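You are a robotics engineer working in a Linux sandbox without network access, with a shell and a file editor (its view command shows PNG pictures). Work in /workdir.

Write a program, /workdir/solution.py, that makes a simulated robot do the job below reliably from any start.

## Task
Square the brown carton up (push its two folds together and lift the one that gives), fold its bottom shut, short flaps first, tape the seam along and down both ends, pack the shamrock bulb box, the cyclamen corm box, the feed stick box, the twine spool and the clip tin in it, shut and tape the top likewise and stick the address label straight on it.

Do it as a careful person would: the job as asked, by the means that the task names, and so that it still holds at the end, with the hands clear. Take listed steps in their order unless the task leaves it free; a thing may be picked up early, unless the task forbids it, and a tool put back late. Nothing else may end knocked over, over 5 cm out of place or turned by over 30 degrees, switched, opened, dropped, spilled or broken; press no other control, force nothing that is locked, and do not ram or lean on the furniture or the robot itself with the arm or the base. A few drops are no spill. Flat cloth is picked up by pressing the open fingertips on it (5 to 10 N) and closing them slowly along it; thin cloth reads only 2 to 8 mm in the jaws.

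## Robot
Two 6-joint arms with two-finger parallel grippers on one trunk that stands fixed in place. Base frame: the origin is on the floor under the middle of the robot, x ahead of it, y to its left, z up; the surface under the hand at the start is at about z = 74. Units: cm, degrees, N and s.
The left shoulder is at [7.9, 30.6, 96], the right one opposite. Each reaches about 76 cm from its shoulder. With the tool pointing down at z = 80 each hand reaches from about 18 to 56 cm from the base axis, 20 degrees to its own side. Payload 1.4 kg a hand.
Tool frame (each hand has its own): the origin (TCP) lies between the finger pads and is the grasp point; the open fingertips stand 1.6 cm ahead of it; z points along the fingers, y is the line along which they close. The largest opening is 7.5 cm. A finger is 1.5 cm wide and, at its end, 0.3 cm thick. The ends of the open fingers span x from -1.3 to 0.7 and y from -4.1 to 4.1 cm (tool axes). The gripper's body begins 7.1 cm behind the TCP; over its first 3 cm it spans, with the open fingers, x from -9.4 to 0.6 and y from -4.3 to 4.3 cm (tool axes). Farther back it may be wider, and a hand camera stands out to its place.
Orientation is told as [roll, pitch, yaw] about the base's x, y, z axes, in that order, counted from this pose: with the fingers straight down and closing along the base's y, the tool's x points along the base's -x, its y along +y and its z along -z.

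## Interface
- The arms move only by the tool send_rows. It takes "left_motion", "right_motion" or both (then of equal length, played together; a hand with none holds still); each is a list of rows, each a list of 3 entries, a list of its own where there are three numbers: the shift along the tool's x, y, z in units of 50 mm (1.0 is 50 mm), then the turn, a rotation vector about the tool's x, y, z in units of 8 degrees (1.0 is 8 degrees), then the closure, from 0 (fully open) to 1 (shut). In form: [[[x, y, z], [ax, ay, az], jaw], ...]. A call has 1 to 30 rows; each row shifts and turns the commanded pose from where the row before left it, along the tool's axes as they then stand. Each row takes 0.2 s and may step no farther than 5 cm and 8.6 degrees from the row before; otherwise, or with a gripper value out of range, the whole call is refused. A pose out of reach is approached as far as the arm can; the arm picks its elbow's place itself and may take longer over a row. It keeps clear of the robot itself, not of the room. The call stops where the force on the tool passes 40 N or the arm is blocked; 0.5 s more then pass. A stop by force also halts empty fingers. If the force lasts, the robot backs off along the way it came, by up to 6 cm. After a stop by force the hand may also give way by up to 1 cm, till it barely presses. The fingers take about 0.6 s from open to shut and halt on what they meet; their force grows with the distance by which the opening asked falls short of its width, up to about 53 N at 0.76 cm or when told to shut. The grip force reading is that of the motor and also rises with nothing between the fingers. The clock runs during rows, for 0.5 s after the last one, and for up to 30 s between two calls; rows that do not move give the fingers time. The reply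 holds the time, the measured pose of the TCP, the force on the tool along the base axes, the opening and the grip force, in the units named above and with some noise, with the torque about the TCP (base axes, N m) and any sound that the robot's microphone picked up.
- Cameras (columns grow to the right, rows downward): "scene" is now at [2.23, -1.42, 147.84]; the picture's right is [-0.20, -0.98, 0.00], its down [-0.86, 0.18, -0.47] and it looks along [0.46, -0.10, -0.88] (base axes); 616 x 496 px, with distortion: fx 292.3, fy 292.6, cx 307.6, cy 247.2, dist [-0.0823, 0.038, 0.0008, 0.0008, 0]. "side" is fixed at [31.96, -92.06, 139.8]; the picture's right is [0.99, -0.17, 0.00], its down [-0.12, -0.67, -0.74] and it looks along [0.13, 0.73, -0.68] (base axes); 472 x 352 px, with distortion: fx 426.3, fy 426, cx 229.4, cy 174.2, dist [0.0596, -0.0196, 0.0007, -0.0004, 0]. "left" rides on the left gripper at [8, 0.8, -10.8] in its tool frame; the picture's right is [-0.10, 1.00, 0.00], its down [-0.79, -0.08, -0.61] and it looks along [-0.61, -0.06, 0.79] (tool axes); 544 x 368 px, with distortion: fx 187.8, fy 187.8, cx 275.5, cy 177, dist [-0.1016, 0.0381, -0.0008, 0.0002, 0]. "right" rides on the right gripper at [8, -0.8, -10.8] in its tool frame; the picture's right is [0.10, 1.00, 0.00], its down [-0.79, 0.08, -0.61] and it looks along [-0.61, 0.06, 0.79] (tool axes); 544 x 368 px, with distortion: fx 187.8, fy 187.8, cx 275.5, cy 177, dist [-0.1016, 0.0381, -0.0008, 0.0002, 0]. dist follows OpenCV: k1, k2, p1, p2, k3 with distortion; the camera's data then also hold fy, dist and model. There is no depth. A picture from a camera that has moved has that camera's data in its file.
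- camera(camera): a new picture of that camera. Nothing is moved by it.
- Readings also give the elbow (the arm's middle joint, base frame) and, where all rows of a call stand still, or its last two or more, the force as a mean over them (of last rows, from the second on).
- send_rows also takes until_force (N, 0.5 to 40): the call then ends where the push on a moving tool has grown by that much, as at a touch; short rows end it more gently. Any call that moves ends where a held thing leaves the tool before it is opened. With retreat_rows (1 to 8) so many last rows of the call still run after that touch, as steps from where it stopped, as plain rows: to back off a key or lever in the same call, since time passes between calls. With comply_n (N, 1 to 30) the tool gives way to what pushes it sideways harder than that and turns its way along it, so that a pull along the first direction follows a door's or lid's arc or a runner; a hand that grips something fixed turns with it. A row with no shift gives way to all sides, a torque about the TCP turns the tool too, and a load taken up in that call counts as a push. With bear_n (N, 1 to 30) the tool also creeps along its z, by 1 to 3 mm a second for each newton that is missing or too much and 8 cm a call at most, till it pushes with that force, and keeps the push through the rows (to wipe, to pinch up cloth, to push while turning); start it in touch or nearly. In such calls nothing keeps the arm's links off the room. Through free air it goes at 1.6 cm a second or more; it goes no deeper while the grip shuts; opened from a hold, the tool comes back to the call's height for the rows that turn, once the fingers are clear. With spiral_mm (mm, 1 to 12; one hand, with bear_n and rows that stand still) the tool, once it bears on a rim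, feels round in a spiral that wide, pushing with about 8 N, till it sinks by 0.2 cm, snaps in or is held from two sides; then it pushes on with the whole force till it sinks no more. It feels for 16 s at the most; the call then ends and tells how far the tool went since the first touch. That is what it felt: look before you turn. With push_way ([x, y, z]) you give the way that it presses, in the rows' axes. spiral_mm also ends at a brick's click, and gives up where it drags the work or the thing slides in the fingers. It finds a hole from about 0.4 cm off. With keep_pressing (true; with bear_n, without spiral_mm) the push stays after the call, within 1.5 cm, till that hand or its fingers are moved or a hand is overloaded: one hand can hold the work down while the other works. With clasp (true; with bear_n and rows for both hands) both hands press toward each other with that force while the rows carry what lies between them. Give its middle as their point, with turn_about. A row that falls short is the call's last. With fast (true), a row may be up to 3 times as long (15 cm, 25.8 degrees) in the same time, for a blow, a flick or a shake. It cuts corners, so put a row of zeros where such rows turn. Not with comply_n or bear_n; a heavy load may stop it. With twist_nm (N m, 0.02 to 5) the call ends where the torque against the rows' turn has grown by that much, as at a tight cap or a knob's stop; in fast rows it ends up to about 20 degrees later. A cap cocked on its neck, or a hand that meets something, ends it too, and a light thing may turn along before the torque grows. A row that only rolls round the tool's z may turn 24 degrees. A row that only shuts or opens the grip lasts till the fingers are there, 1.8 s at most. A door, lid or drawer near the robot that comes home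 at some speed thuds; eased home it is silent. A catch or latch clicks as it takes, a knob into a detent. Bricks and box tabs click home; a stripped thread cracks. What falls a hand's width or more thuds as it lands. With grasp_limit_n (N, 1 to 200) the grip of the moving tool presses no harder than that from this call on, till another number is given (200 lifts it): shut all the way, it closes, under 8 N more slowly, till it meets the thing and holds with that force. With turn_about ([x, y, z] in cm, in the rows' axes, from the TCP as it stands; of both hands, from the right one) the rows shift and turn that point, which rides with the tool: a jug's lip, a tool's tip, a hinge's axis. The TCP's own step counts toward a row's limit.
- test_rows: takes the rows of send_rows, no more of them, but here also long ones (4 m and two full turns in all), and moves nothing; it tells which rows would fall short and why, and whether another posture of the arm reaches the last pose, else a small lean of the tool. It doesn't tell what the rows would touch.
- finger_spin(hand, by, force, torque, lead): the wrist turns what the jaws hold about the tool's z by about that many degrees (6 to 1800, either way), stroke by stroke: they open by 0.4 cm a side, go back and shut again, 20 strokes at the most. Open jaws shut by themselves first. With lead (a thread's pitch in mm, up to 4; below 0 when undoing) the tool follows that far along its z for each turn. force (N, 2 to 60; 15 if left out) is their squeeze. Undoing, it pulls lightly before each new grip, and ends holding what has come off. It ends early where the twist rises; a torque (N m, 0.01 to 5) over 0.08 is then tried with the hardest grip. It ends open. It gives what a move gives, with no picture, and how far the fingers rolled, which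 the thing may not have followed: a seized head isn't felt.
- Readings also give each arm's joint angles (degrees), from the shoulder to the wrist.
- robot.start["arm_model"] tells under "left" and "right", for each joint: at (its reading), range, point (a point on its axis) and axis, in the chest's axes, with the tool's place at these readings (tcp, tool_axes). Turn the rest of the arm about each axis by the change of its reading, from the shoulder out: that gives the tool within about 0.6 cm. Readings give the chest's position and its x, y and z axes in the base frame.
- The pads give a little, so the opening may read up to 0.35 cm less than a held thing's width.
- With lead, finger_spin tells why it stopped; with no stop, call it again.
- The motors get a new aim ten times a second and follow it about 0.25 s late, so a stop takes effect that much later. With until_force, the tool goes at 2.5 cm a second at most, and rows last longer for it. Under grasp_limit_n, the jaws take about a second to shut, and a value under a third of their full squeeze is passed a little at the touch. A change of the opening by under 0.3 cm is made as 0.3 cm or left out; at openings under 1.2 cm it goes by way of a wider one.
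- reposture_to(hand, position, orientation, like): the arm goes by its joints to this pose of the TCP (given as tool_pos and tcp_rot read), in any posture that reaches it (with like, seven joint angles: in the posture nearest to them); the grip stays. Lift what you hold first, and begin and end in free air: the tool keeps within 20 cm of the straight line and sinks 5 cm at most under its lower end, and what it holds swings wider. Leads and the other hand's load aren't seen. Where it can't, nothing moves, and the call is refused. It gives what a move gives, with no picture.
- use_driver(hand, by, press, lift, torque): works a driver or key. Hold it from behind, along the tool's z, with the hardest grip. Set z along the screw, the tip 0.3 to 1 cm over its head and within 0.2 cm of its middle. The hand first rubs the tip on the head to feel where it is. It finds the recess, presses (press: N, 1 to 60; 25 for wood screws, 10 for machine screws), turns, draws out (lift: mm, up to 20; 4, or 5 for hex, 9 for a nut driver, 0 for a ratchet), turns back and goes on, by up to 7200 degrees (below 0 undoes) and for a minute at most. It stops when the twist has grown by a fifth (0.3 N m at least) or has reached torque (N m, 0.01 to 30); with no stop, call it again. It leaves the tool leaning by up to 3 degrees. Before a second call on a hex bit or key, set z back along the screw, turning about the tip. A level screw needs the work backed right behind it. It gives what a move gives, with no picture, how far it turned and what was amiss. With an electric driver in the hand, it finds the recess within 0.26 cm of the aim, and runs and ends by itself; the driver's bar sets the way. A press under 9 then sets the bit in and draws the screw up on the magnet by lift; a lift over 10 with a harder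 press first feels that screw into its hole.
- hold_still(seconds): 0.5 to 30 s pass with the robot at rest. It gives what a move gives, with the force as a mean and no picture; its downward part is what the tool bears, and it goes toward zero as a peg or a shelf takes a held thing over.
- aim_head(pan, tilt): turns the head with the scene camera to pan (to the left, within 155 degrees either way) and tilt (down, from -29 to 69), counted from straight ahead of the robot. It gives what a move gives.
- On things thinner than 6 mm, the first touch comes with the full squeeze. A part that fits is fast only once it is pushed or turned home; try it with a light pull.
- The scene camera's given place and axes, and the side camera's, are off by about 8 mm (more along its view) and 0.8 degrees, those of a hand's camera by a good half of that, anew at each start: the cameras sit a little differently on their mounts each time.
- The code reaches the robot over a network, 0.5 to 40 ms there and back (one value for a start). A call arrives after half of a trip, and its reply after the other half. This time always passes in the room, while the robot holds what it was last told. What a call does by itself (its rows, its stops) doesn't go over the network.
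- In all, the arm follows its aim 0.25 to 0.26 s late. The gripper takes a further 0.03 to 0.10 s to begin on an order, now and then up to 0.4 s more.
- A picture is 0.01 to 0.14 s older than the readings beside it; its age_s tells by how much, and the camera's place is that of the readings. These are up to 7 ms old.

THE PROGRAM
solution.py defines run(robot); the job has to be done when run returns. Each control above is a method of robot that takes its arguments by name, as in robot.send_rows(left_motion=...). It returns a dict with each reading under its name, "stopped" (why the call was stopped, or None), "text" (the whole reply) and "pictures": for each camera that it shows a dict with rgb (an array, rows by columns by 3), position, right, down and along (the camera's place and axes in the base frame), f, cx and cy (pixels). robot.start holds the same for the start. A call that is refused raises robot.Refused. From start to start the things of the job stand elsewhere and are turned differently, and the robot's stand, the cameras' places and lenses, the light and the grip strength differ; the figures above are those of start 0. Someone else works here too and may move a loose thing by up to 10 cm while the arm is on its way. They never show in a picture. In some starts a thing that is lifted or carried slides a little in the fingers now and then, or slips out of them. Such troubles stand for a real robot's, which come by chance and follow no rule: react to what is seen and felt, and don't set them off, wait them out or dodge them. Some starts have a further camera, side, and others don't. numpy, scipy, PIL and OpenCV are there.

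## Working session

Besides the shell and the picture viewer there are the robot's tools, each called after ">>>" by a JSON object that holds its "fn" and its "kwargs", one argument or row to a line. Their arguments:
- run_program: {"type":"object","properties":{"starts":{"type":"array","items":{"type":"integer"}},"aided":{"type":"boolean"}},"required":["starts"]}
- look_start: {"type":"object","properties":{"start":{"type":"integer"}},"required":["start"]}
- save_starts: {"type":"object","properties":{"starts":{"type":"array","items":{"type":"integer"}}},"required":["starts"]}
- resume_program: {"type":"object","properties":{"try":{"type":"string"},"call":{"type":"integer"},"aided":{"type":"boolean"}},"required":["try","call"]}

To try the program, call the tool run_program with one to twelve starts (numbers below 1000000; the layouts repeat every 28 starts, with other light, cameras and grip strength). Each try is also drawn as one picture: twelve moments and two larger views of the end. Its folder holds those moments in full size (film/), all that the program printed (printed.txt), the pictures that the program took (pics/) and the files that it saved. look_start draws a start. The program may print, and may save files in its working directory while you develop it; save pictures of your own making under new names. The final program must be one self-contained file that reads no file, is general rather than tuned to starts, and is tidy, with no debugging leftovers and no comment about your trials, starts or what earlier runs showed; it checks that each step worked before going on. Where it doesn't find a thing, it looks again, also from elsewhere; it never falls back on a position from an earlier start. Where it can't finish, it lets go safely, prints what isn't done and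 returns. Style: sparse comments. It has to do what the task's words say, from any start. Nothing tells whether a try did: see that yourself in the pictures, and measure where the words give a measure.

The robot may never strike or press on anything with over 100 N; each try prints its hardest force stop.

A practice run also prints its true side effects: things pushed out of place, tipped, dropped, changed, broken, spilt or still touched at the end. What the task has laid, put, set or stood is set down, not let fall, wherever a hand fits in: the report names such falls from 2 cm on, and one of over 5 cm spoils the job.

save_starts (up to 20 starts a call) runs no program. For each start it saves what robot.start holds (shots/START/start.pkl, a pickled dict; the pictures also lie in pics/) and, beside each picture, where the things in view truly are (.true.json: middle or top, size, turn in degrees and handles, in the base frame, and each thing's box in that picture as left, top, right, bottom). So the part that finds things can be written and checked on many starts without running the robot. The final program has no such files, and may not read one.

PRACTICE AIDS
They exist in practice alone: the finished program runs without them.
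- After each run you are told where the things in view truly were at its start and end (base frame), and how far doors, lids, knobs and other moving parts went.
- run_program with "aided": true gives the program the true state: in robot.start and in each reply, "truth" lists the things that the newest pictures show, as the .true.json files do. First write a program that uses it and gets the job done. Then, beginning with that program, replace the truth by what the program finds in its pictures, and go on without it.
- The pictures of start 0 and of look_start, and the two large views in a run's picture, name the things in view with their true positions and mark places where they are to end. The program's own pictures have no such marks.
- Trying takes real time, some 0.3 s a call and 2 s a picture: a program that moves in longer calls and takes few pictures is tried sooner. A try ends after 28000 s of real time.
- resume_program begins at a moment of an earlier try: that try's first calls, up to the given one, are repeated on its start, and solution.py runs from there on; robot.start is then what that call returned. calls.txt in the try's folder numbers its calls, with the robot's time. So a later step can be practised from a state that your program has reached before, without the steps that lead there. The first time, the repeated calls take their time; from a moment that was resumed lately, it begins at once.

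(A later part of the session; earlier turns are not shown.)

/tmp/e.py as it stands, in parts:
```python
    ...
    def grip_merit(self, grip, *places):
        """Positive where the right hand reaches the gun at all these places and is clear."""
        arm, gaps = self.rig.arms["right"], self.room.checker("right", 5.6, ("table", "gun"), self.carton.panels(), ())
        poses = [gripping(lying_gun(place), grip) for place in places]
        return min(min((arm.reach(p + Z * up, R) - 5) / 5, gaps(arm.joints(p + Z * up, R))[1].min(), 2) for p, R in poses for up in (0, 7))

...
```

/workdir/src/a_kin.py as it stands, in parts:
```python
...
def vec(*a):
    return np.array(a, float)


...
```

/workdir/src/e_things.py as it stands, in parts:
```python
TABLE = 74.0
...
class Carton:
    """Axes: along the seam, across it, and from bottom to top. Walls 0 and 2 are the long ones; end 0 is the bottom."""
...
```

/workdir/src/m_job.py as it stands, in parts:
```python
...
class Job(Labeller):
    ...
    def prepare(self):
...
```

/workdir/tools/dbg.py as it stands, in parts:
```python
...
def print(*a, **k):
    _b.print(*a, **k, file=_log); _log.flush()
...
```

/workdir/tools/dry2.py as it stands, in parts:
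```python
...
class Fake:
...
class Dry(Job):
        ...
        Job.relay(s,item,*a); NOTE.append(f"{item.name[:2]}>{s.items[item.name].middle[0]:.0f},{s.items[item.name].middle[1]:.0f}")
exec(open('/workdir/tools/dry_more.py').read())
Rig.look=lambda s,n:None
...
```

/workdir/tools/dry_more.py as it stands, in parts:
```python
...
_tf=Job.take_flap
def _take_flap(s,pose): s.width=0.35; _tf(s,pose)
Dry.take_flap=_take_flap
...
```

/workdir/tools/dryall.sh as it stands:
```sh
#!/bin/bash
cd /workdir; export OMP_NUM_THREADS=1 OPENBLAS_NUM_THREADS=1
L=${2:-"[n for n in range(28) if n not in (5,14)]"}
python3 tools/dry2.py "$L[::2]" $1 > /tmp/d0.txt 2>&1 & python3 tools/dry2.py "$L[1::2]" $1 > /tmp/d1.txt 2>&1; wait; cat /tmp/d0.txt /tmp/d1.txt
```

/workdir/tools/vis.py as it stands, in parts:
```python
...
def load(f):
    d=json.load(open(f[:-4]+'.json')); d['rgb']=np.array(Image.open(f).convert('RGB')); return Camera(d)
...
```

```bash
cd /workdir && cat src/k_pack.py src/l_label.py; cat /tmp/f.py
```

```text
# Along the seam, across it, the end toward which the fingers lean, and their leans: three for boxes, two for round things.
SLOTS = [(6.5, -3.3, 1, (31, 35, 27)), (6.4, 2.3, 1, (31, 35, 27)), (-6.4, 2.3, -1, (31, 35, 27)), (-6.4, -3.4, -1, (34, 37)), (-0.7, -3.4, -1, (0, 5))]


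def slots_for(item, free):
    return [slot for slot in (SLOTS[3:] if item.name in ROUND else SLOTS[:3]) if slot in free]


class Packer(Taper):
    def fit(self, hand, item):
        """A function that tells how well the hand fits at the item: positive where it reaches and is clear."""
        arm = self.rig.arms[hand]
        gaps = self.room.checker(hand, min(7.5, item.size[1] + 2.2), ("table", "item " + item.name), self.carton.panels(), ())
        overhead = self.room.boxes["feeder label"].distance(item.rim()).min()

        def merit(yaw, lean, bank=0.0):
            p, R = item.grip(yaw, lean, bank)
            spare = min(arm.reach(p + Z * up, R) for up in (0, 5)) - 8
            return spare if spare < 0 else min(spare / 5, 2.5, gaps(arm.joints(p, R))[1].min() - 0.4, 3 * overhead - 1)
        return merit

    def pick(self, hand, item, yaw, lean, bank=0.0):
        """Gives False where the item has gone elsewhere or stays behind."""
        rig, room, name = self.rig, self.room, item.name
        p, R = item.grip(yaw, lean, bank)
        skew = 0 if item.round else abs(wrap(yaw - item.yaw, 180))
        jaw = jaw_for(item.size[1] + 2.2 + skew / 10)
        self.go(hand, p + Z * 7, R, jaw, 2)
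        self.look_again(hand, name, partial(self.see_item, name), item.middle)
        seen = self.items[name]
        turned = 0 if item.round else wrap(seen.yaw - item.yaw, 180)
        p, R = seen.grip(yaw + turned, lean, bank)
        if np.linalg.norm(rig.goal[hand][0] - p - Z * 7) > 2 or abs(turned) > 12:
            return False
        self.must({hand: [(p + Z * 4.5, R), (p,)]}, step=1.2)
        self.must({hand: [(p, R, 1)]}, grasp_limit_n=SOFT_GRIP)
        if not -0.8 < rig.opening(hand) - item.size[1] < 0.9 + skew / 12 + abs(bank) / 15:
            self.must({hand: [(p, R, jaw), (p + Z * 7,)]}, step=2)
            self.tumbled.add(name)
            return False
        room.forget("item " + name)
        self.take_up(hand, name, (seen.box().corners() - p) @ R, partial(self.set_down, hand, seen, p, R))
        self.must({hand: [(p + Z * 5,)]}, step=1.5)
        return True

    def release(self, hand, item):
        self.unload(hand)
        self.note(item)
        self.must({hand: [(None, None, jaw_for(self.rig.opening(hand) + 1.2))]})

    def set_down(self, hand, item, p, R):
        self.go(hand, p + Z * 5, R, wanted=2)
        self.must({hand: [(p - Z * 0.3,), ()]}, step=0.8)
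        self.release(hand, item)
        self.must({hand: [(p + Z * 7,)]}, step=2)

    def best_packing(self, item, slots):
        """Merit, slot, and the right hand's yaw and lean at the item."""
        merit = self.fit("right", item)
        options = [(merit(yaw, lean) - 0.3 * rank, slot, yaw, lean) for slot in slots for rank, lean in enumerate(slot[3]) for yaw in item.yaws()]
        return max(options, key=lambda option: option[0])

    def stow(self, item, slot, lean):
        """Lowers the held item along the carton's middle, then shifts it to its place."""
        carton = self.carton
        ex, ey, _ = carton.frame()
        placed = item.at(carton.middle + ex * slot[0] + ey * slot[1], bearing(ex * slot[2]), TABLE + 2 * CARD)
        p, R = placed.grip(placed.yaw, lean)
        foot = R.T @ (placed.middle - p - Z * placed.size[2] / 2)
        p, R, _ = self.room.ease("right", p + R @ foot, R, foot, item.size[1] + 1, (2, 4, 6), wanted=1.0, skip=("table", "item"), extra=carton.panels(), other=())
        middle = p - ey * ((p - carton.middle) @ ey) * 0.8
        middle += ex * (np.clip((p - carton.middle) @ ex, -5, 5) - (p - carton.middle) @ ex)
        tips = [middle + Z * up for up in (21.5, 17, 12, 7)]
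        poses = self.room.stroke("right", tips, [R], [carton.panels()] * 4, point=np.zeros(3), opening=item.size[1], wanted=1.5, other=())
        self.go("right", *poses[0], wanted=2)
        self.must({"right": poses[1:] + [(p + Z * 4.5, R)]}, step=1.5)
        self.must({"right": [(p - Z * 0.3,), ()]}, step=0.7)
        self.packed[item.name] = slot
        self.release("right", placed)
        self.must({"right": [(p + Z * 4.5,)] + poses[::-1]}, step=2)

    def best_take(self, item):
        """Merit, hand, yaw, lean and bank."""
        best = (-np.inf,)
        twists = [(0, 0)] if item.round else list(product((0, 10, -10, 20, -20), (0, 12, -12)))
        for hand in HANDS:
            merit = self.fit(hand, item)
            for lean, (skew, bank), yaw in product((0, 15, 30, 40, 50), twists, item.yaws()):
                loss = abs(skew) / 16 + abs(bank) / 12 + lean / 100 + 0.3 * (hand == "right")
                if 2.5 - loss > best[0]:
                    best = max(best, (merit(yaw + skew, lean, bank) - loss, hand, yaw + skew, lean, bank))
        return best

    def neighbours(self, item):
        return [box for key, box in self.room.boxes.items() if key not in ("table", "item " + item.name)] + self.carton.panels()

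    def relay(self, item, zones, slots):
        """Sets the item outside the zones and, if it can be, where the right hand packs it from."""
        _, hand, yaw, lean, bank = self.best_take(item)
        others = self.neighbours(item)
        spots = [vec(x, y, TABLE + 2) for x in np.arange(self.table[0] + 4, 66, 2.5) for y in np.arange(self.table[1] - 4, -18, -2.5)]
        spots = [s for s in spots if min(box.distance(s) for box in others + zones) > 4.2]
        best = (-np.inf,)
        for rank, spot in enumerate(sorted(spots, key=lambda s: np.linalg.norm(s - shoulder("right")))):
            for to in range(-180, 180, 20):
                there = item.at(spot, to)
                rim = there.rim()
                gap = min(box.distance(rim).min() for box in others + zones)
                if gap < 2.1 or self.room.boxes["table"].distance(rim * (1, 1, 0) + Z * (TABLE - 4)).max() > -0.5:
                    continue
                merit = min(self.fit(hand, there)(to, lean, bank), 1.5, gap / 2.5) - rank / 60
                if merit + 1 > best[0] and merit > -1:
                    merit += np.clip(self.best_packing(there, slots[:1])[0], 0, 1)
                    best = max(best, (merit, there), key=lambda option: option[0])
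            if best[0] > 2.4 - rank / 60:
                break
        if len(best) < 2:
            raise Failed(f"no place was found to set the {item.name}")
        self.rest(HANDS[hand == "left"])
        if self.pick(hand, item, yaw, lean, bank):
            self.set_down(hand, best[1], *best[1].grip(best[1].yaw, lean, bank))
        self.rest("right")

    def drag(self, item):
        """Shifts an item that cannot be gripped to a better place, with a fingertip behind it or on it. Gives False if there is no way."""
        others = self.neighbours(item)
        now = np.array([box.distance(item.rim()).min() for box in others])
        for far, way in product((5, 8, 12, 16), map(heading, sorted(range(-180, 180, 20), key=lambda a: -abs(a)))):
            ends = item, item.at(item.middle + way * far, item.yaw)
            swept = np.vstack([item.rim() + way * s for s in np.arange(1, far + 0.5)])
            if self.room.boxes["table"].distance(swept * (1, 1, 0) + Z * (TABLE - 4)).max() > -1.5:
                continue
            if any(box.distance(swept).min() < min(gap, 1.5) for box, gap in zip(others, now)) or self.best_take(ends[1])[0] < 1:
                continue
            back, half = ((item.middle - item.rim()) @ way).max() + 1.3, item.size[2] / 2
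            styles = ((Z * half - way, (15, 30), 8, 1), (Z * (1.2 - half) - way * back, (20, 35, 55), 90, 0))
            for (offset, leans, play, press), hand in product(styles, HANDS):
                out = heading(bearing(item.middle - shoulder(hand)))
                choices = [R for lean in leans for R in spun(out * sin(lean) - Z * cos(lean), -Z, (0, 90, -90))]
                start, end = self.room.stroke(hand, [at.middle + offset for at in ends], choices, [self.carton.panels() + [at.box()] for at in ends],
                                              stiff=(0.6, 0.6, 0.3), wanted=1.5, play=play, skip=("item " + item.name,), other=())
                if self.room.cost < 3:
                    self.rest(HANDS[hand == "left"])
                    self.go(hand, start[0] + Z * 5, start[1], 1, 1.5)
                    down, pull = (-Z * 5 * press, TIP), ((way * 2 - Z * 5) * press, TIP)
                    self.must({hand: [start, (*start, 1, down), (*start, 1, pull), end, (*end, 1, NO_PUSH), (end[0] + Z * 5,)]}, step=0.7)
                    self.note(ends[1])
                    self.tumbled.add(item.name)
                    self.rest(hand)
                    self.seek(item.name, partial(self.see_item, item.name), ends[1].middle, far + 3)
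                    return True
        return False

    def shift_one(self, names, zones, free):
        """Moves the easiest of these items; where none can be had, one that lies next to them."""
        takes = sorted(((min(self.best_take(self.items[name])[0], 1) - self.items[name].middle[0] / 500, name) for name in names), reverse=True)
        merit, name = takes[0]
        if merit < 0.2:
            if any(self.drag(self.items[name]) for _, name in takes):
                return
            beside = [i for i in self.items.values() if i.name not in self.packed and np.linalg.norm(i.middle - self.items[name].middle) < 16]
            zones = zones + [Box(self.items[name].middle, np.eye(3), (16, 16, 16))]
            name = max(beside, key=lambda i: self.best_take(i)[0]).name
        item = self.items[name]
        self.relay(item, zones, slots_for(item, free))

    def clear(self, zones, margin=1.7):
        """Gives True if anything had to be moved."""
        for count in range(12):
            loose = [item for name, item in self.items.items() if name not in self.packed]
            blocking = [item.name for item in loose if min(zone.distance(item.rim()).min() for zone in zones) < margin]
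            if not blocking:
                return count > 0
            self.shift_one(blocking, zones, SLOTS)
        raise Failed("the work place could not be cleared")

    def pack(self):
        for _ in range(24):
            free = [slot for slot in SLOTS if slot not in self.packed.values()]
            waiting = [name for name in ITEMS if name not in self.packed]
            if not waiting:
                self.room.forget("item")
                return
            options = [(self.best_packing(item, slots_for(item, free)), item) for item in map(self.items.get, waiting)]
            (merit, slot, yaw, lean), item = max(options, key=lambda option: option[0][0])
            if merit < 0.3:
                self.shift_one(waiting, [], free)
                continue
            self.rest("left")
            if self.pick("right", item, yaw, lean):
                self.stow(item, slot, lean)
                self.see_carton()
        raise Failed("not packed: " + ", ".join(waiting))


def held_label(R, way):
    """In the tool's frame, the normal, width and length of a label that leaves the jaws toward a bearing."""
    normal = R[:, 1] * np.sign(R[2, 1])
    return R.T @ aim(cross(heading(way + 90), normal), normal)


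class Labeller(Packer):
    hold, stuck = None, False

    def take_label(self):
        """Pinches the label's free end and draws it off the feeder."""
        rig = self.rig
        self.seek("label", self.see_feeder, self.feeder, 12)
        way = heading(self.feeder[2])
        tip = vec(*self.feeder[:2], TABLE + 7.5) - way * (LABEL[0] / 2 - 1.8)
        choices = [aim(way * cos(dip) - Z * sin(dip), cross(Z, way) * side) @ turn(Y, yaw * side)
                   for yaw, dip in ((0, 13), (-25, 13), (-18, 25)) for side in (1, -1)]
        tips = [tip - way * 4, tip, tip - way * 10 + Z * 3]
        poses = self.room.stroke("left", tips, choices, [self.carton.panels()] * 3, opening=3.4, stiff=(3, 1.5, 20), skip=("feeder",), other=())
        p, R = poses[1]
        self.go("left", *poses[0], 0.55, 2)
        self.must({"left": [(p, R), ()]}, step=1)
        self.must({"left": [(p + 0.6 * (p - rig.pose("left")[0]),), ()]})
        self.must({"left": [(None, None, 1)]}, grasp_limit_n=FULL_GRIP)
        hold = held_label(rig.pose("left")[1], self.feeder[2])
        self.take_up("left", "label", np.array([hold @ (n, w, s) for w in (-3.8, 3.8) for s in (2, 7, 11) for n in (-s / 3, 0)]), None)
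        self.must({"left": [(p - way * 3 + Z * 0.4,), poses[2]]}, step=0.6)
        self.must({"left": [(poses[2][0] + Z * 12,)]}, step=1)
        self.room.forget("feeder label")
        self.hold = hold

    def lay_label(self, line, hold):
        """Lines the label up by eye, sets its far end on the carton and rolls it down."""
        rig, ex = self.rig, self.carton.frame()[0]
        slope, pinch = aim(ex * cos(25) - Z * sin(25), Z), TIP
        for _ in range(3):
            R = slope @ hold.T
            self.go("left", line - ex * 2 + Z * 10.5 - R @ pinch, R)
            p, R = rig.pose("left")
            along = R @ hold[:, 2]
            seen = find_label(rig.look("scene"), p + R @ pinch, bearing(along), np.degrees(np.arcsin(-along[2])), 23)
            if seen is None:
                raise Failed("the label is not in the hand")
            pinch, hold = R.T @ (seen[0] - p), held_label(R, seen[1])
            if abs(wrap(seen[1] - bearing(ex))) < 4:
                break
        R = slope @ hold.T
        arc = [(-2, 10), (-2, 5.6)] + [(5.7 - 9.5 * cos(a), 9.5 * sin(a) + 0.2) for a in (28, 20, 12, 6, 2)]
        self.must({"left": [(line + ex * s + Z * z - R @ pinch, R) for s, z in arc]}, step=0.5)

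    def press_label(self, line):
        """The right fingertips dab the label down from its far end, then wipe back over it while the left ones steady the carton."""
        rig, room = self.rig, self.room
        ex, ey, top = self.carton.frame()
        choices = [aim(-ex * sin(a) - Z * cos(a), Z * side) for a in (35, 20) for side in (1, -1)]
        poses = room.stroke("right", [line + ex * s for s in (3.5, 1, -1.8, -4.8, 5.3)], choices, [self.carton.panels()] * 5,
                            opening=3.5, stiff=(20, 0.5, 20), other=())
        dabs = pressed(poses, jaw_for(3.5), -Z * 7)
        self.approach("right", dabs[0], Z * 4 + ex * 2, 1.5)
        self.must({"right": [dabs[0][:3], dabs[0], ()]}, step=0.8)
        p, R = rig.goal["left"][:2]
        self.unload("left")
        self.stuck = True
        self.must({"left": [(p, R, 0.9)]})
        self.must({"left": [(p - ex * 4,), (p - ex * 7 + Z * 3,)]}, step=0.5)
        R = aim(ex * cos(40) - Z * sin(40), ey * np.sign(R[:, 0] @ ey))
        p = top - ex * 10 + ey * 4.5 - R @ TIP
        self.must({"left": [(p + Z * 3, R, 1), (p,), (p, R, 1, (-Z * 12, TIP))]}, step=1)
        for before, dab in zip(dabs, dabs[1:-1]):
            self.must({"right": [(before[0] + Z * 1.5, None, None, NO_PUSH), (dab[0] + Z * 1.5, dab[1]), dab[:3], dab, ()]}, step=0.8)
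        self.must({"right": [(*dabs[-1][:3], (ex * 3 - Z * 7, TIP))]}, step=0.4)
        self.must({"right": [dabs[-1][:3] + (NO_PUSH,), (dabs[-1][0] + Z * 5 + ex * 5,)], "left": [(p, R, 1, NO_PUSH), (p + Z * 4 - ex * 3,)]}, step=1)

    def label(self):
        _, ey, top = self.see_carton().frame()
        if not self.stuck:
            if "left" not in self.loads:
                self.take_label()
            self.lay_label(top - ey * 4.3, self.hold)
            self.press_label(top - ey * 4.3)
        self.rest(*HANDS)
        ex, ey, top = self.see_carton().frame()
        seen = find_label(self.rig.look("scene"), top - ey * 4.3 - ex * 3.9, bearing(ex))
        if seen is None or abs(wrap(seen[1] - bearing(ex))) > 8:
            raise Failed("the label does not lie straight on the carton")
import re,sys
L=(open('/tmp/d0.txt').read()+open('/tmp/d1.txt').read()).split('\n')
pat=sys.argv[1]
for l in L:
    if re.match(r'\d+:',l): n=l.split(':')[0]; head=re.findall(r'\[[^]]*\]',l)[:3]
    elif l.startswith('     '):
        f=[x.strip() for x in l.split(';') if re.search(pat,x.strip())]
        if f: print(n,'; '.join(f).replace('_c/carry','c').replace('carry/clasp_plan','cp'))
```

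```bash
cd /workdir && python3 - <<'E'
import re
s=open('tools/dry_more.py').read()
s=s.replace("def _take_flap(s,pose): s.width=0.35; _tf(s,pose)","def _take_flap(s,i,pose): s.width=0.35; _tf(s,i,pose)")
s+="\nFake.Refused=RuntimeError\n"
open('tools/dry_more.py','w').write(s)
E
timeout 570 tools/dryall.sh 99 "[0,11,20,2]"
```

```text
0: r[ 47. -25.] s[ 43.5 -17. ] p[ 41. -17.] tw>34,11 fe>39,4 cy>56,11 [r-59 l1] | d R d d d R 22s FAIL 6 no place was found to set the feed stick box set_up/stand/_c/carry/clear/shift_one/relay/relay
     2:carry/clasp_plan costr 14; 5:carry/clasp_plan costr 46; 5:tape_seam/hold_shut reachr 7; 5:tape_seam/take_gun reachr 6; 6:carry/clasp_plan costr 46; 6:<lambda>/clasp_plan costl 14
20: r[ 44. -28.] s[ 41. -28.] p[ 41. -28.] sh>29,-2 cy>42,-6 slide[-3. -1.]-21 [r-58 l4] | d R d d d R tw>29,8 R d sh>32,-6 drag-cl[-4.  3.] cl>29,-6 d 42s FAIL 11 the tape gun did not come to its place return_gun/move_gun
     1:squaring_cost/cracking costr 73; 1:slide/slide costl 19; 1:square/bracing costl 14; 1:open_up/square hitl feeder l 0.6; 1:square/_ot hitl feeder l 0.6; 1:square/raise_tube hitl feeder l 0.6; 2:carry/clasp_plan costr 28; 2:carry/clasp_plan costl 14; 2:_c/carry hitl feeder l 0.9; 2:_c/carry reachr 4.8; 3:fold_flaps/fold_short reachr 4.4; 5:carry/clasp_plan costr 80; 5:_c/carry reachr 5; 5:tape_seam/hold_shut reachr 9; 5:tape_seam/take_gun reachr 8; 6:carry/clasp_plan costr 75; 10:carry/clasp_plan costr 68; 10:tape_seam/hold_shut reachr 8; 10:tape_seam/take_gun reachr 7
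11: r[ 47. -17.] s[ 43.5 -17. ] p[ 41. -23.] sh>34,8 [r-49 l61] | d R d d d R nodrag-cy tw>34,24 drag-cy[-1.  8.] R d fe>36,-2 cl>34,-4 d 41s FAIL 11 the tape gun did not come to its place return_gun/move_gun
     5:carry/clasp_plan costr 46; 5:tape_seam/hold_shut reachr 7; 5:tape_seam/take_gun reachr 6; 6:carry/clasp_plan costr 46; 6:<lambda>/clasp_plan costl 20; 10:carry/clasp_plan costr 43; 10:hold_shut/pinch_poses costl 13; 10:tape_seam/hold_shut reachr 6; 10:tape_seam/take_gun reachr 6
2: r[ 52. -24.] s[ 45. -17.] p[ 43. -17.] cy>39,6 tw>39,18 [r-67 l18] | d R d d d R cy>39,8 fe>52,16 R d cy>42,6 fe>42,4 sh>42,6 cl>39,4 d 38s 
     5:carry/clasp_plan costr 51; 5:tape_seam/hold_shut reachr 5; 5:tape_seam/take_gun reachr 4.7; 6:carry/clasp_plan costr 53; 6:<lambda>/clasp_plan costl 14; 10:carry/clasp_plan costr 49; 10:tape_seam/hold_shut reachr 4.5; 10:tape_seam/take_gun reachr 4.3; 12:label/take_label hitl feeder 3.1; 12:label/press_label reachr 6; 12:label/rest reachr 6
```

```bash
cd /workdir && cat src/b_rig.py src/d_plan.py
```

```text
class Failed(Exception):
    pass


# Ranges of log(green / red), log(green / blue) and log brightness, counted from the table's colour.
COLOURS = {
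    "table": ((-0.12, 0.11), (-0.15, 0.15), (-1.6, 0.45)),
    "green": ((0.12, 1.0), (-0.08, 0.7), (-2.0, 0.6)),
    "pink": ((-1.5, -0.38), (-1.2, -0.27), (-1.5, 1.0)),
    "blue": ((-0.14, 0.8), (-1.3, -0.32), (-2.0, 0.8)),
    "yellow": ((-0.4, -0.1), (0.25, 2.0), (-1.2, 0.9)),
    "tan": ((-0.58, -0.3), (0.0, 0.36), (-1.0, 0.7)),
    "white": ((-0.36, -0.12), (-0.34, -0.03), (0.15, 1.2)),
    "grey": ((-0.36, -0.05), (-0.5, -0.14), (-3.0, 1.2)),
    "card": ((-0.62, -0.24), (-0.08, 0.42), (-1.3, 0.6)),
    "tape": ((-1.2, -0.45), (0.42, 2.0), (-1.6, 0.5)),
    "red": ((-3.0, -0.85), (-0.6, 0.3), (-2.0, 0.5)),
    "warm": ((-3.0, -0.4), (-0.7, 2.0), (-2.0, 1.0)),
}


class Camera:
    def __init__(self, data):
        self.rgb = np.ascontiguousarray(data["rgb"])
        self.pos = np.array(data["position"], float)
        axes = np.column_stack([data["right"], data["down"], data["along"]])
        self.R = Rotation.from_matrix(axes).as_matrix()
        self.K = np.array([[data["f"], 0, data["cx"]], [0, data.get("fy", data["f"]), data["cy"]], [0, 0, 1]])
        self.dist = np.array(data.get("dist", np.zeros(5)), float)
        self.smooth = cv2.GaussianBlur(self.rgb.astype(np.float32), (0, 0), 0.7) + 4
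        red, green, blue = cv2.split(np.log(self.smooth))
        tone = np.dstack([green - red, green - blue, (red + green + blue) / 3])
        table = tone[(np.abs(tone[..., 0] - 0.23) < 0.13) & (np.abs(tone[..., 1] - 0.22) < 0.12) & (tone[..., 2] > 4)]
        self.tone = tone - (np.median(table, 0) if len(table) > 3000 else (0.23, 0.21, 4.9))

    def mask(self, *colours):
        return np.any([self.printed() if name == "print" else cv2.inRange(self.tone, *zip(*COLOURS[name])) for name in colours], 0)

    def printed(self):
        """Fine white print on green, which blurs to the table's colour."""
        light, table = self.tone[..., 2], self.mask("table")
        grain = cv2.GaussianBlur(np.abs(light - cv2.medianBlur(light, 5)), (0, 0), 1.5)
        return table & (light > -0.25) & (grain > 0.012 + 1.5 * np.median(grain[table]))

    def project(self, points):
        c = (np.asarray(points, float) - self.pos) @ self.R
        depth = np.maximum(c[..., 2], 1e-3)
        x, y = np.clip(c[..., 0] / depth, -4, 4), np.clip(c[..., 1] / depth, -4, 4)
        k1, k2, p1, p2, k3 = self.dist
        r2 = x * x + y * y
        k = np.polyval([k3, k2, k1, 1], np.minimum(r2, 4))
        u = x * k + 2 * p1 * x * y + p2 * (r2 + 2 * x * x)
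        v = y * k + p1 * (r2 + 2 * y * y) + 2 * p2 * x * y
        return np.stack([u * self.K[0, 0] + self.K[0, 2], v * self.K[1, 1] + self.K[1, 2]], -1)

    def rays(self, pixels):
        px = np.asarray(pixels, float)
        stop = (cv2.TERM_CRITERIA_COUNT, 20, 0)
        xy = cv2.undistortPointsIter(px.reshape(-1, 1, 2), self.K, self.dist, None, None, stop).reshape(px.shape)
        return np.concatenate([xy, np.ones(px.shape[:-1] + (1,))], -1) @ self.R.T

    def on_plane(self, pixels, point, normal=Z):
        if np.ndim(point) == 0:
            point = Z * point
        d = self.rays(pixels)
        return self.pos + d * (((point - self.pos) @ normal) / (d @ normal))[..., None]

    def cast(self, points, z):
        """Where the points appear on a level plane."""
        d = points - self.pos
        return self.pos + d * ((z - self.pos[2]) / np.minimum(d[..., 2:], -0.5))


GIVE = np.degrees(1 / vec(80, 80, 80, 10, 10, 10))
NO_PUSH = (np.zeros(3), np.zeros(3))


class Arm:
    """One arm's errors (joint zeros, base shift, camera mount) and the load that bends it."""

    def __init__(self, hand):
        self.hand = hand
        self.errors = np.zeros(15)
        self.weight = NO_PUSH

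    def true_pose(self, p, R, errors=None):
        errors = self.errors if errors is None else errors
        _, _, p, R = chain(self.hand, solve_arm(self.hand, p, R)[0] + errors[:6])
        return p + errors[6:9], R

    def joints(self, p, R):
        return solve_arm(self.hand, p - self.errors[6:9], R)[0]

    def command(self, p, R, push):
        """The pose to ask for so that the tool comes to p, R, pushing with (force, point in the tool)."""
        q = self.joints(p, R)
        torque = np.zeros(6)
        for force, point in (self.weight, (-push[0], push[1])):
            torque += joint_torques(self.hand, q, p - self.errors[6:9] + R @ point, force)
        return chain(self.hand, q - self.errors[:6] - GIVE * torque)[2:]

    def reach(self, p, R, push=NO_PUSH):
        """How many degrees the nearest joint stays from its limit."""
        plain = margin(self.hand, p - self.errors[6:9], R)
        return plain if plain < -5 else min(plain + 6, margin(self.hand, *self.command(p, R, push)))


class Rig:
    """Turns way points in true coordinates into rows."""

    def __init__(self, robot):
        self.robot = robot
        self.last = robot.start
        self.arms = {h: Arm(h) for h in HANDS}
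        self.head_error = np.zeros(6)
        self.heard = ""
        self.cmd = {h: self.reading(h) for h in HANDS}
        self.goal = {}
        for h in HANDS:
            self.sync(h, 0.0)

    def sync(self, hand, jaw=None):
        self.goal[hand] = [*self.pose(hand), self.goal[hand][2] if jaw is None else jaw, NO_PUSH]

    def reading(self, hand):
        return np.array(self.last[hand + "_tool_pos"], float), rpy(*self.last[hand + "_tcp_rot"])

    def pose(self, hand):
        return self.arms[hand].true_pose(*self.reading(hand))

    def opening(self, hand):
        return self.last[hand + "_opening"]

    def force(self, hand):
        return np.array(self.last.get(hand + "_mean force", self.last[hand + "_ft_force"]), float)

    def look(self, name):
        cam = Camera(self.robot.camera(camera=name)["pictures"][name])
        cam.name, cam.given = name, (cam.pos, cam.R)
        if name in HANDS:
            cam.reading, cam.opening = self.reading(name), self.opening(name)
        return self.place(cam)

    def place(self, cam, errors=None):
        pos, R = cam.given
        if cam.name in HANDS:
            errors = self.arms[cam.name].errors if errors is None else errors
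            p0, R0 = cam.reading
            p1, R1 = self.arms[cam.name].true_pose(p0, R0, errors)
            cam.pos = p1 + R1 @ (R0.T @ (pos - p0) + errors[12:])
            cam.R = R1 @ from_rotvec(errors[9:12]) @ R0.T @ R
        elif cam.name == "scene":
            errors = self.head_error if errors is None else errors
            cam.pos, cam.R = pos + R @ errors[3:], R @ from_rotvec(errors[:3])
        return cam

    def wait(self, seconds):
        self.last = self.robot.hold_still(seconds=seconds)

    def head(self, pan, tilt):
        self.last = self.robot.aim_head(pan=float(pan), tilt=float(tilt))

    def follow(self, paths, step=3.0, spin=7.0, **options):
        """paths: for each hand a list of (position, axes, jaw, push); None keeps the value before."""
        now = {h: self.goal[h] for h in paths}
        tracks = {h: [] for h in paths}
        for i in range(max(map(len, paths.values()))):
            goal, count = {}, 1
            for h, path in paths.items():
                given = (tuple(path[i]) if i < len(path) else ()) + (None,) * 4
                goal[h] = [now[h][k] if given[k] is None else given[k] for k in range(4)]
                far = max(np.linalg.norm(goal[h][0] - now[h][0]), np.linalg.norm(goal[h][0] - now[h][0] + 0.4 * (goal[h][3][0] - now[h][3][0]))) / step
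                round_ = np.linalg.norm(rotvec(now[h][1].T @ goal[h][1])) / spin
                count = max(count, int(np.ceil(max(far, round_) - 1e-6)))
            for h in paths:
                (p0, R0, _, f0), (p1, R1, jaw, f1) = now[h], goal[h]
                twist = rotvec(R0.T @ R1)
                for s in np.arange(1, count + 1) / count:
                    push = (f0[0] + (f1[0] - f0[0]) * s, f1[1] if f1[0].any() else f0[1])
                    tracks[h].append([p0 + (p1 - p0) * s, R0 @ from_rotvec(twist * s), jaw, push])
                now[h] = goal[h]
        return self.play(tracks, options)

    def play(self, tracks, options):
        """Gives False where the arms were stopped, or fell well short of a pose."""
        rows, stations = {h: [] for h in tracks}, []
        at = {h: self.cmd[h] for h in tracks}
        length = len(next(iter(tracks.values())))
        for i in range(length):
            to = {h: reachable(h, *self.arms[h].command(t[i][0], t[i][1], t[i][3]), t[i][3][1]) for h, t in tracks.items()}
            twist = {h: rotvec(at[h][1].T @ to[h][1]) for h in tracks}
            count = int(max(max(np.linalg.norm(to[h][0] - at[h][0]) / 4.9, np.linalg.norm(twist[h]) / 8.4) for h in tracks)) + 1
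            for h in tracks:
                shift = (to[h][0] - at[h][0]) / count
                for k in range(count):
                    R = at[h][1] @ from_rotvec(twist[h] * k / count)
                    rows[h].append([(R.T @ shift / 5).tolist(), (twist[h] / count / 8).tolist(), float(tracks[h][i][2])])
            at, stations = to, stations + [i] * count
        chunk = int(np.ceil(len(stations) / np.ceil(len(stations) / 30)))
        for i in range(0, len(stations), chunk):
            self.last = self.robot.send_rows(**{h + "_motion": r[i:i + chunk] for h, r in rows.items()}, **options)
            self.heard += self.last.get("heard", "")
            short = re.search(r"row (\d+): [^;]*; short by ([\d.]+) cm and ([\d.]+) degrees", self.last["text"])
            if self.last["stopped"] or "out of reach" in self.last["text"]:
                self.cmd.update({h: self.reading(h) for h in (HANDS if self.last["stopped"] else tracks)})
                for h in tracks:
                    self.sync(h, rows[h][i:i + chunk][-1][2])
                if self.last["stopped"] or not short or float(short[2]) > 2.5 or float(short[3]) > 10:
                    return False
                done = stations[i + int(short[1]) - 1] + 1
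                return done == length or self.play({h: t[done:] for h, t in tracks.items()}, options)
        for h in tracks:
            self.cmd[h], self.goal[h] = at[h], tracks[h][-1]
        return True

    def move(self, hand, p=None, R=None, jaw=None, push=None, **options):
        return self.follow({hand: [(p, R, jaw, push)]}, **options)


TIP, FRONT = vec(0, 0, 1.6), vec(0.7, 0, 1.6)
PLATFORM = Box((0, 0, 76), np.eye(3), (32, 100, 20))
MAST = Box((0, 0, 115), np.eye(3), (8, 8, 70))
LOWEST = vec(-115, -80, 27, -80, -79, -109)
HIGHEST = vec(115, 108, 166, 80, 79, 109)


class Room:
    """What the arms have to keep clear of, and free paths among it."""

    def __init__(self, rig):
        self.rig = rig
        self.boxes = {}
        self.held = {h: np.zeros((0, 3)) for h in HANDS}
        self.rng = np.random.default_rng(0)

    def forget(self, name):
        self.boxes = {key: box for key, box in self.boxes.items() if not key.startswith(name)}

    def checker(self, hand, opening, skip=(), extra=(), other=None):
        """A function that gives, for true joint angles, the arm's points and their gaps."""
        name = HANDS[hand == "left"]
        own = np.vstack([*hand_points(opening), self.held[hand]])
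        boxes = [b for key, b in self.boxes.items() if not key.startswith(tuple(skip))] + [PLATFORM, MAST, *extra]
        axes = np.hstack([b.axes for b in boxes])
        middles = np.hstack([b.middle @ b.axes for b in boxes])
        halves = np.hstack([b.half for b in boxes])
        balls, radii = shoulder(hand) - np.outer([2, 8], Z), vec(5, 5)
        for p, R, jaw, *_ in [self.rig.goal[name]] if other is None else other:
            arm, thick = arm_balls(name, self.rig.arms[name].joints(p, R))
            rest = np.vstack([np.vstack(hand_points(7.5 * (1 - jaw)))[::3], self.held[name]]) @ R.T + p
            balls, radii = np.vstack([balls, arm, rest]), np.r_[radii, thick + 3, np.full(len(rest), 1.5)]
        shift = self.rig.arms[hand].errors[6:9]

        def gaps(q):
            p, R = chain(hand, q)[2:]
            arm, thick = arm_balls(hand, q)
            points = np.vstack([arm[5:], own @ R.T + p]) + shift
            thick = np.r_[thick[5:], np.zeros(len(own))]
            d = (np.abs(points @ axes - middles) - halves).reshape(len(points), -1, 3)
            d = np.sqrt((np.maximum(d, 0) ** 2).sum(-1)) + np.minimum(d.max(-1), 0)
            return points, np.minimum(d.min(1), (cdist(points, balls) - radii).min(1)) - thick
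        return gaps

    def gap(self, hand, p, R, opening=7.5, **more):
        return self.checker(hand, opening, **more)(self.rig.arms[hand].joints(p, R))[1].min()

    def ease(self, hand, tip, R, point=TIP, opening=0.0, stiff=(1, 1, 1), near=None, wanted=2.0, play=90, slack=7, dip=90, **more):
        """Turns the hand about its working point, as little as reach and clearance ask. Gives p, R and a cost."""
        gaps, arm = self.checker(hand, opening, **more), self.rig.arms[hand]
        ends = point + np.outer([-0.5, 0.5], Y) * opening

        def faults(v):
            axes = R @ from_rotvec(v)
            p = tip - axes @ point
            q, spare = solve_arm(hand, p - arm.errors[6:9], axes)[:2]
            points, d = gaps(q)
            away = cdist(points, ends @ axes.T + p).min(1)
            short = np.maximum(np.minimum(wanted, 0.3 * (away - 2.5)) - d, 0) * (away > 1.5)
            asked = q - arm.errors[:6]
            limits = np.maximum(np.r_[LOWEST + slack - asked, asked - HIGHEST + slack, 8 - spare, -57 * (axes[2, 2] + sin(dip))], 0)
            smooth = 0 * v if near is None else rotvec(near.T @ axes) * 0.06
            return np.r_[v * stiff * 0.05, max(np.hypot(*v[:2]) - play, 0) * 0.5, smooth, limits * 0.5, 2.5 * short.max(), 0.5 * np.linalg.norm(short)]

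        first = np.zeros(3) if near is None else rotvec(R.T @ near) * (np.array(stiff) < 5)
        fit = least_squares(lambda u: faults(u - 1000), first + 1000, diff_step=3e-4, x_scale=10, max_nfev=15, ftol=3e-3)
        R = R @ from_rotvec(fit.x - 1000)
        return tip - R @ point, R, fit.cost

    def stroke(self, hand, tips, choices, scenes=None, others=None, after=None, **more):
        """Poses along a working point's path, from the best of several nominal orientations (one, or one a step)."""
        best = (np.inf,)
        for rank, choice in enumerate(choices):
            poses, parts, near = [], [], after
            for i, tip in enumerate(tips):
                here = dict(more, **({"extra": scenes[i]} if scenes else {}), **({"other": [others[i]]} if others else {}))
                p, near, part = self.ease(hand, tip, choice if np.ndim(choice) == 2 else choice[i], near=near, **here)
                poses.append((p, near))
                parts.append(part)
                cost = (sum(parts) / len(tips) + max(parts)) / 2
                if cost + 0.1 * rank > best[0]:
                    break
            else:
                best = (cost + 0.1 * rank, cost, poses)
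        self.cost = best[1]
        return best[2]

    def path(self, hand, q0, q1, gap, wanted):
        """Joint angles along a way that keeps the wanted gap, or as much of it as the two ends allow."""
        zero = self.rig.arms[hand].errors[:6]
        low, high = np.minimum(LOWEST + zero, np.minimum(q0, q1)), np.maximum(HIGHEST + zero, np.maximum(q0, q1))
        weight = vec(1, 1, 0.8, 0.45, 0.35, 0.3)
        ends = [(q, min(wanted, gap(q)) - 0.25) for q in (q0, q1)]

        def length(a, b):
            return np.linalg.norm((a - b) * weight, axis=-1)

        def free(a, b):
            count = int(length(a, b) / 1.5) + 2
            for i in self.rng.permutation(count):
                q = a + (b - a) * i / (count - 1)
                if gap(q) < min([wanted] + [g + 0.06 * wanted * length(q, e) for e, g in ends]):
                    return False
            return True

        route = [q0, q1] if free(q0, q1) else None
        trees = [[[q0]], [[q1]]]
        for attempt in range(1200):
            if route:
                break
            tree, other = trees[attempt % 2], trees[1 - attempt % 2]
            target = np.clip(q0 + (q1 - q0) * self.rng.random(6) + self.rng.normal(size=6) * (8 + attempt / 15) / weight, low, high)
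            near = min(tree, key=lambda branch: length(branch[-1], target))
            target = near[-1] + (target - near[-1]) * min(1, self.rng.uniform(4, 30) / (length(near[-1], target) + 1e-9))
            if free(near[-1], target):
                tree.append(near + [target])
                near = min(other, key=lambda branch: length(branch[-1], target))
                if free(target, near[-1]):
                    route = (tree[-1] + near[::-1])[::1 - 2 * (attempt % 2)]
        if not route and wanted > 0.7:
            return self.path(hand, q0, q1, gap, wanted / 2)
        if not route:
            raise Failed(f"no free way for the {hand} arm")
        for _ in range(40 if len(route) > 2 else 0):
            if len(route) > 2:
                i, j = np.sort(self.rng.choice(len(route) - 1, 2, replace=False))
                a, b = (route[k] + (route[k + 1] - route[k]) * self.rng.random() for k in (i, j))
                if free(a, b):
                    route = route[:i + 1] + [a, b] + route[j + 1:]
        along = np.r_[0, np.cumsum([max(length(a, b), np.abs(a - b).max() * 0.5) + 1e-9 for a, b in zip(route, route[1:])])]
        stations = np.linspace(0, along[-1], int(along[-1] / 3) + 2)[1:]
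        return np.column_stack([np.interp(stations, along, column) for column in np.array(route).T])

    def travel(self, hand, p, R, jaw=None, wanted=3.0, **more):
        rig, arm = self.rig, self.rig.arms[hand]
        jaw = rig.goal[hand][2] if jaw is None else jaw
        near, R = reachable(hand, p - arm.errors[6:9], R)
        if np.linalg.norm(near + arm.errors[6:9] - p) > 2:
            raise Failed(f"the {hand} arm does not reach {np.round(p)}")
        p = near + arm.errors[6:9]
        gaps = self.checker(hand, max(rig.opening(hand), 7.5 * (1 - jaw)), **more)
        route = self.path(hand, arm.joints(*rig.goal[hand][:2]), arm.joints(p, R), lambda q: gaps(q)[1].min(), wanted)
        poses = [chain(hand, q)[2:] for q in route]
        return rig.follow({hand: [(at + arm.errors[6:9], axes, jaw, NO_PUSH) for at, axes in poses]}, step=4.8, spin=8.3)
```

```bash
cd /workdir && cat > /tmp/t1.py <<'E'
import sys
sys.argv=['x','[]']
exec(open('/workdir/tools/dry2.py').read())
for N in [n for n in range(28) if n not in (5,14)]:
    fake=Fake(pickle.load(open(f'/workdir/shots/{N}/start.pkl','rb'))); J=Dry(fake); FL={}; NOTE=[];STEP=0
    J.prepare()
    flat=J.carton
    J.carton=Carton(vec(*J.spot,TABLE+6),np.eye(3)) if 0 else J.carton
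    m=[[round(J.grip_merit(g,p),1) for g in GRIPS] for p in (J.gun,J.parking)]
    print(N,J.table,J.gun,J.parking.round(),m)
E
OMP_NUM_THREADS=1 python3 /tmp/t1.py; cat src/e_things.py
```

```text
0 [30. 25.] [ 48.05 -70.23  11.  ] [  44.  -67. -112.] [[2, np.float64(-3.2), np.float64(-7.7), np.float64(0.3)], [np.float64(1.9), np.float64(1.7), np.float64(1.5), np.float64(1.0)]]
1 [25. 45.] [ 53.9 -45.   -4. ] [  50.  -61. -100.] [[np.float64(1.7), np.float64(1.7), np.float64(1.6), np.float64(-9.3)], [2, 2, 2, 2]]
2 [35. 30.] [ 61. -69. -14.] [  44.  -67. -112.] [[2, np.float64(-6.6), np.float64(-16.4), np.float64(-7.8)], [2, 2, 2, 2]]
3 [35. 35.] [ 58.19 -59.04  12.  ] [  49.  -61. -106.] [[2, 2, np.float64(-7.2), np.float64(-2.8)], [2, 2, 2, 2]]
4 [30. 45.] [ 50. -49.  10.] [  50.  -61. -100.] [[2, 2, 2, np.float64(-4.0)], [2, 2, 2, 2]]
6 [25. 25.] [ 54.18 -65.96  29.  ] [  42.  -69. -112.] [[np.float64(-8.4), np.float64(-10.7), np.float64(-13.6), np.float64(-9.8)], [2, 2, 2, 2]]
7 [35. 35.] [ 59.5 -59.5  10. ] [  49.  -61. -106.] [[2, np.float64(1.0), np.float64(-8.9), np.float64(-3.4)], [2, 2, 2, 2]]
8 [30. 40.] [ 60.   -53.27  29.  ] [  50.  -61. -100.] [[2, np.float64(-3.1), np.float64(-8.1), np.float64(-0.3)], [2, 2, 2, 2]]
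9 [25. 35.] [ 50. -55.   7.] [  45.  -65. -106.] [[2, 2, 2, np.float64(-3.4)], [2, 2, 2, 2]]
10 [25. 30.] [ 31.94 -64.89 -15.  ] [  41.  -68. -124.] [[2, 2, 2, np.float64(-2.3)], [2, 2, 2, 2]]
11 [30. 35.] [ 60.  -61.5  21. ] [  44.  -67. -112.] [[np.float64(-3.4), np.float64(-8.4), np.float64(-14.0), np.float64(-6.7)], [2, 2, 2, 2]]
12 [35. 30.] [ 54.55 -67.43  11.  ] [  49.  -61. -106.] [[2, np.float64(-5.5), np.float64(-11.4), np.float64(-3.7)], [np.float64(0.4), np.float64(0.1), np.float64(-0.1), np.float64(-0.1)]]
13 [30. 25.] [ 50. -69.  10.] [  42.  -69. -112.] [[2, np.float64(-1.6), np.float64(-8.0), np.float64(-0.4)], [2, 2, 2, 2]]
15 [30. 40.] [ 40.9  -56.03 -12.  ] [  50.  -61. -100.] [[2, 2, 2, np.float64(-5.8)], [2, 2, 2, 2]]
16 [25. 35.] [ 49.5 -59.5  10. ] [  42.  -69. -112.] [[2, 2, 2, np.float64(-1.7)], [2, 2, 2, 2]]
17 [25. 30.] [ 59.78 -62.06  29.  ] [  44.  -67. -112.] [[np.float64(-8.5), np.float64(-12.1), np.float64(-16.3), np.float64(-10.9)], [2, 2, 2, np.float64(1.9)]]
18 [35. 40.] [ 60.   -58.22  24.  ] [  49.  -61. -106.] [[np.float64(1.8), np.float64(-6.1), np.float64(-11.4), np.float64(-4.5)], [2, 2, 2, 2]]
19 [30. 40.] [ 40.38 -57.35  -9.  ] [  50.  -61. -100.] [[2, 2, 2, np.float64(-4.6)], [2, 2, 2, 2]]
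20 [25. 25.] [ 47. -73.  29.] [  39.  -70. -124.] [[np.float64(-13.6), np.float64(-13.8), np.float64(-14.8), np.float64(-13.5)], [np.float64(1.6), np.float64(1.3), np.float64(1.1), np.float64(0.9)]]
21 [30. 35.] [ 43.66 -58.75 -11.  ] [  50.  -61. -100.] [[2, 2, 2, np.float64(-5.7)], [2, 2, 2, 2]]
22 [25. 30.] [ 49.5 -64.5  10. ] [  37.  -72. -118.] [[2, 2, np.float64(0.1), np.float64(-0.9)], [2, 2, 2, 2]]
23 [25. 45.] [ 49. -53.  29.] [  50.  -61. -100.] [[2, 2, 2, np.float64(1.5)], [2, 2, 2, 2]]
24 [20. 35.] [ 43.99 -64.11   8.  ] [  39.  -70. -118.] [[2, 2, 2, np.float64(-0.3)], [2, 2, 2, 2]]
25 [30. 35.] [ 60.   -62.96  29.  ] [  50.  -61. -100.] [[np.float64(-9.9), np.float64(-13.5), np.float64(-17.6), np.float64(-12.2)], [np.float64(0.4), np.float64(0.1), np.float64(-0.1), np.float64(-0.1)]]
26 [25. 40.] [ 49.5 -54.5  10. ] [  47.  -65. -106.] [[2, 2, 2, np.float64(-2.6)], [2, 2, 2, 2]]
27 [35. 35.] [ 55.35 -57.03  11.  ] [  49.  -61. -106.] [[2, 2, np.float64(1.2), np.float64(-3.0)], [2, 2, 2, 2]]


TABLE = 74.0
LONG, WIDE, CARD, FLAP = 24.35, 17.35, 0.35, 8.6
RIM = (5.1, 4.7)
BOTTOM_UP, LYING, UPRIGHT = -1, 0, 1


class Carton:
    """Axes: along the seam, across it, and from bottom to top. Walls 0 and 2 are the long ones; end 0 is the bottom."""

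    def __init__(self, middle, axes, shear=90.0, flaps=None):
        self.middle, self.axes, self.shear = np.array(middle, float), axes, shear
        self.flaps = np.zeros((2, 4)) if flaps is None else np.array(flaps, float)

    def but(self, **changes):
        return Carton(**dict(vars(self), **changes))

    def wall(self, i):
        """Middle, direction, outward normal and length."""
        a, b, h = self.axes.T
        side, sign = a * cos(self.shear) - b * sin(self.shear), 1 if i < 2 else -1
        if i % 2:
            return self.middle + sign * a * LONG / 2, side, sign * cross(h, side), WIDE
        return self.middle - sign * side * WIDE / 2, a, sign * b, LONG

    def flap(self, end, i, angle=None):
        """Hinge middle, hinge direction, direction toward the free edge and outward normal."""
        middle, along, out, _ = self.wall(i)
        up, angle = self.axes[:, 2] * (2 * end - 1), self.flaps[end, i] if angle is None else angle
        return middle + up * RIM[i % 2], along, up * cos(angle) - out * sin(angle), out * cos(angle) + up * sin(angle)

    def panels(self, without=()):
        boxes = []
        for i in range(4):
            middle, along, out, length = self.wall(i)
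            boxes.append(Box(middle, np.column_stack([along, self.axes[:, 2], out]), (length + CARD, 2 * RIM[i % 2], CARD)))
            for end in (0, 1):
                if (end, i) not in without:
                    hinge, along, way, out = self.flap(end, i)
                    boxes.append(Box(hinge + way * FLAP / 2, np.column_stack([along, way, out]), (length - CARD, FLAP, CARD)))
        return boxes

    def corners(self):
        return np.vstack([b.corners() for b in self.panels()])

    def on_table(self, lift=0.0):
        return self.but(middle=self.middle + Z * (TABLE + lift - self.corners()[:, 2].min()))

    def folded(self, angles):
        flaps = self.flaps.copy()
        flaps[self.upper, list(angles)] = list(angles.values())
        return self.but(flaps=flaps)

    def frame(self):
        """Level directions to the right along the seam and away from the robot, and the middle of the shut upper face."""
        ex = unit(self.axes[:, 0] * vec(1, 1, 0))
        return ex, cross(Z, ex), self.middle + Z * (RIM[0] + CARD / 2)

    def sides(self):
        """The near and the far long wall."""
        return (0, 2) if self.axes[:, 1] @ self.frame()[1] < 0 else (2, 0)

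    @property
    def upper(self):
        return int(self.axes[2, 2] > 0)

    @property
    def limp(self):
        """The tube can shear until the short flaps are folded."""
        return not self.flaps.any()

    @property
    def stance(self):
        return round(self.axes[2, 2])

    def rolled(self, angle):
        return self.but(axes=self.axes @ turn(X, angle)).on_table()

    def at(self, place, way):
        return self.but(middle=vec(*place[:2], self.middle[2]), axes=turn(Z, way - bearing(self.axes[:, 0])) @ self.axes)


def lying_carton(foot, ex, shear):
    """foot: the middle of the wall that lies on the table."""
    middle = vec(*foot[:2], TABLE + CARD / 2) + (ex * cos(shear) + Z * sin(shear)) * WIDE / 2
    return Carton(middle, np.column_stack([ex, -Z, cross(Z, ex)]), shear)


class Item:
    def __init__(self, name, middle, yaw, size):
        self.name, self.middle, self.yaw, self.size = name, np.array(middle, float), yaw, np.array(size, float)
        self.round = size[0] == size[1]

    def at(self, place, yaw, floor=TABLE):
        return Item(self.name, vec(*place[:2], floor + self.size[2] / 2), yaw, self.size)

    def box(self):
        return Box(self.middle, turn(Z, self.yaw), self.size)

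    def rim(self):
        if self.round:
            return self.middle + np.array([heading(a) for a in range(0, 360, 30)]) * self.size[0] / 2
        return edge_points(self.box().corners()[[0, 2, 6, 4]] + Z * self.size[2] / 2, True, 1.5)

    def yaws(self):
        return self.yaw + np.arange(0, 360, 20 if self.round else 180)

    def grip(self, yaw, lean, bank=0.0):
        """The fingers lean toward the yaw, and bank sideways."""
        way = heading(yaw)
        R = turn(way, bank) @ aim(way * sin(lean) - Z * cos(lean), -way)
        height = max(self.size[2] / 2 - 0.9, 2.1 - self.size[2] / 2)
        return self.middle + Z * height - way * (0.4 if self.round else 1.1) * sin(lean) / sin(33), R
```

```bash
cd /workdir && ls tools/guns.txt 2>&1; ls runs | sed 's/.*start//' | sort -n | uniq -c | awk '{printf "%s:%s ",$2,$1}'; echo; for d in runs/10[0-3]_* runs/09[0-9]_*; do g=$(grep -h -m1 "SEE gun" $d/log.txt 2>/dev/null | head -1); [ -n "$g" ] && echo "$d $g"; done | cut -c1-150; cat tools/layouts.py | head -30
```

```text
ls: cannot access 'tools/guns.txt': No such file or directory
0:9 1:2 2:4 3:2 4:90 6:2 7:2 8:3 9:4 11:1 12:1 13:2 15:1 17:1 20:2 22:1 23:1 
runs/102_start0 #46 SEE gun by scene: [ 56.5 -70.9  -8.5]
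runs/102_start2 #47 SEE gun by scene: [ 60.6 -69.  -14.1]
runs/102_start8 #47 SEE gun by scene: [ 51.1 -51.2 -11.3] TRUE [51.4, -51.1, 76.9] y-10.0 t0
runs/103_start11 #47 SEE gun by scene: [ 51.2 -56.6  10.7] TRUE [50.4, -55.8, 76.9] y12.0 t0
runs/103_start13 #47 SEE gun by scene: [ 49.9 -69.5   8.9] TRUE [50.4, -69.1, 76.9] y10.0 t0
runs/103_start15 #47 SEE gun by scene: [ 52.7 -52.9  17.1] TRUE [52.8, -52.9, 76.9] y18.0 t0
runs/103_start17 #46 SEE gun by scene: [ 58.1 -62.9   1. ]
runs/103_start2 #47 SEE gun by scene: [ 60.6 -68.9 -13.9]
runs/103_start20 #46 SEE gun by scene: [ 46.8 -73.4  27.6]
runs/103_start22 #46 SEE gun by scene: [ 45.3 -64.1   9.3] TRUE [45.4, -64.1, 76.9] y10.0 t0
runs/103_start3 #47 SEE gun by scene: [ 59.8 -56.   19.2]
runs/103_start6 #46 SEE gun by scene: [ 52.5 -65.8  -3.8]
runs/103_start7 #47 SEE gun by scene: [ 55.5 -59.3   9.2]
runs/103_start8 #47 SEE gun by scene: [ 51.  -51.3 -11.4] TRUE [51.4, -51.1, 76.9] y-10.0 t0
runs/103_start9 #46 SEE gun by scene: [ 49.7 -54.4   5.8] TRUE [50.1, -54.7, 76.9] y7.0 t0
runs/097_start4 #149 SEE gun by right: [ 50.  -50.2  10.2]
runs/098_start4 #193 SEE gun by right: [  51.8  -60.7 -100.1]
runs/099_start0 #46 SEE gun by scene: [ 56.5 -70.9  -8.5]
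runs/099_start1 #47 SEE gun by scene: [ 54.4 -46.4  -3.7]
runs/099_start2 #47 SEE gun by scene: [ 60.6 -69.  -13.9]
runs/099_start3 #47 SEE gun by scene: [ 59.7 -56.   19.3]
runs/099_start6 #46 SEE gun by scene: [ 52.4 -65.8  -3.7]
runs/099_start7 #47 SEE gun by scene: [ 55.4 -59.3   9.3]
runs/099_start9 #46 SEE gun by scene: [ 49.6 -54.4   5.7]
import json,glob,numpy as np
def layout(n):
    d={}
    for f in sorted(glob.glob(f'/workdir/shots/{n}/pics/*.true.json')):
        j=json.load(open(f))
        for t in (j if isinstance(j,list) else j.get('things',j)):
            d.setdefault(t['name'],t)
    return d
```

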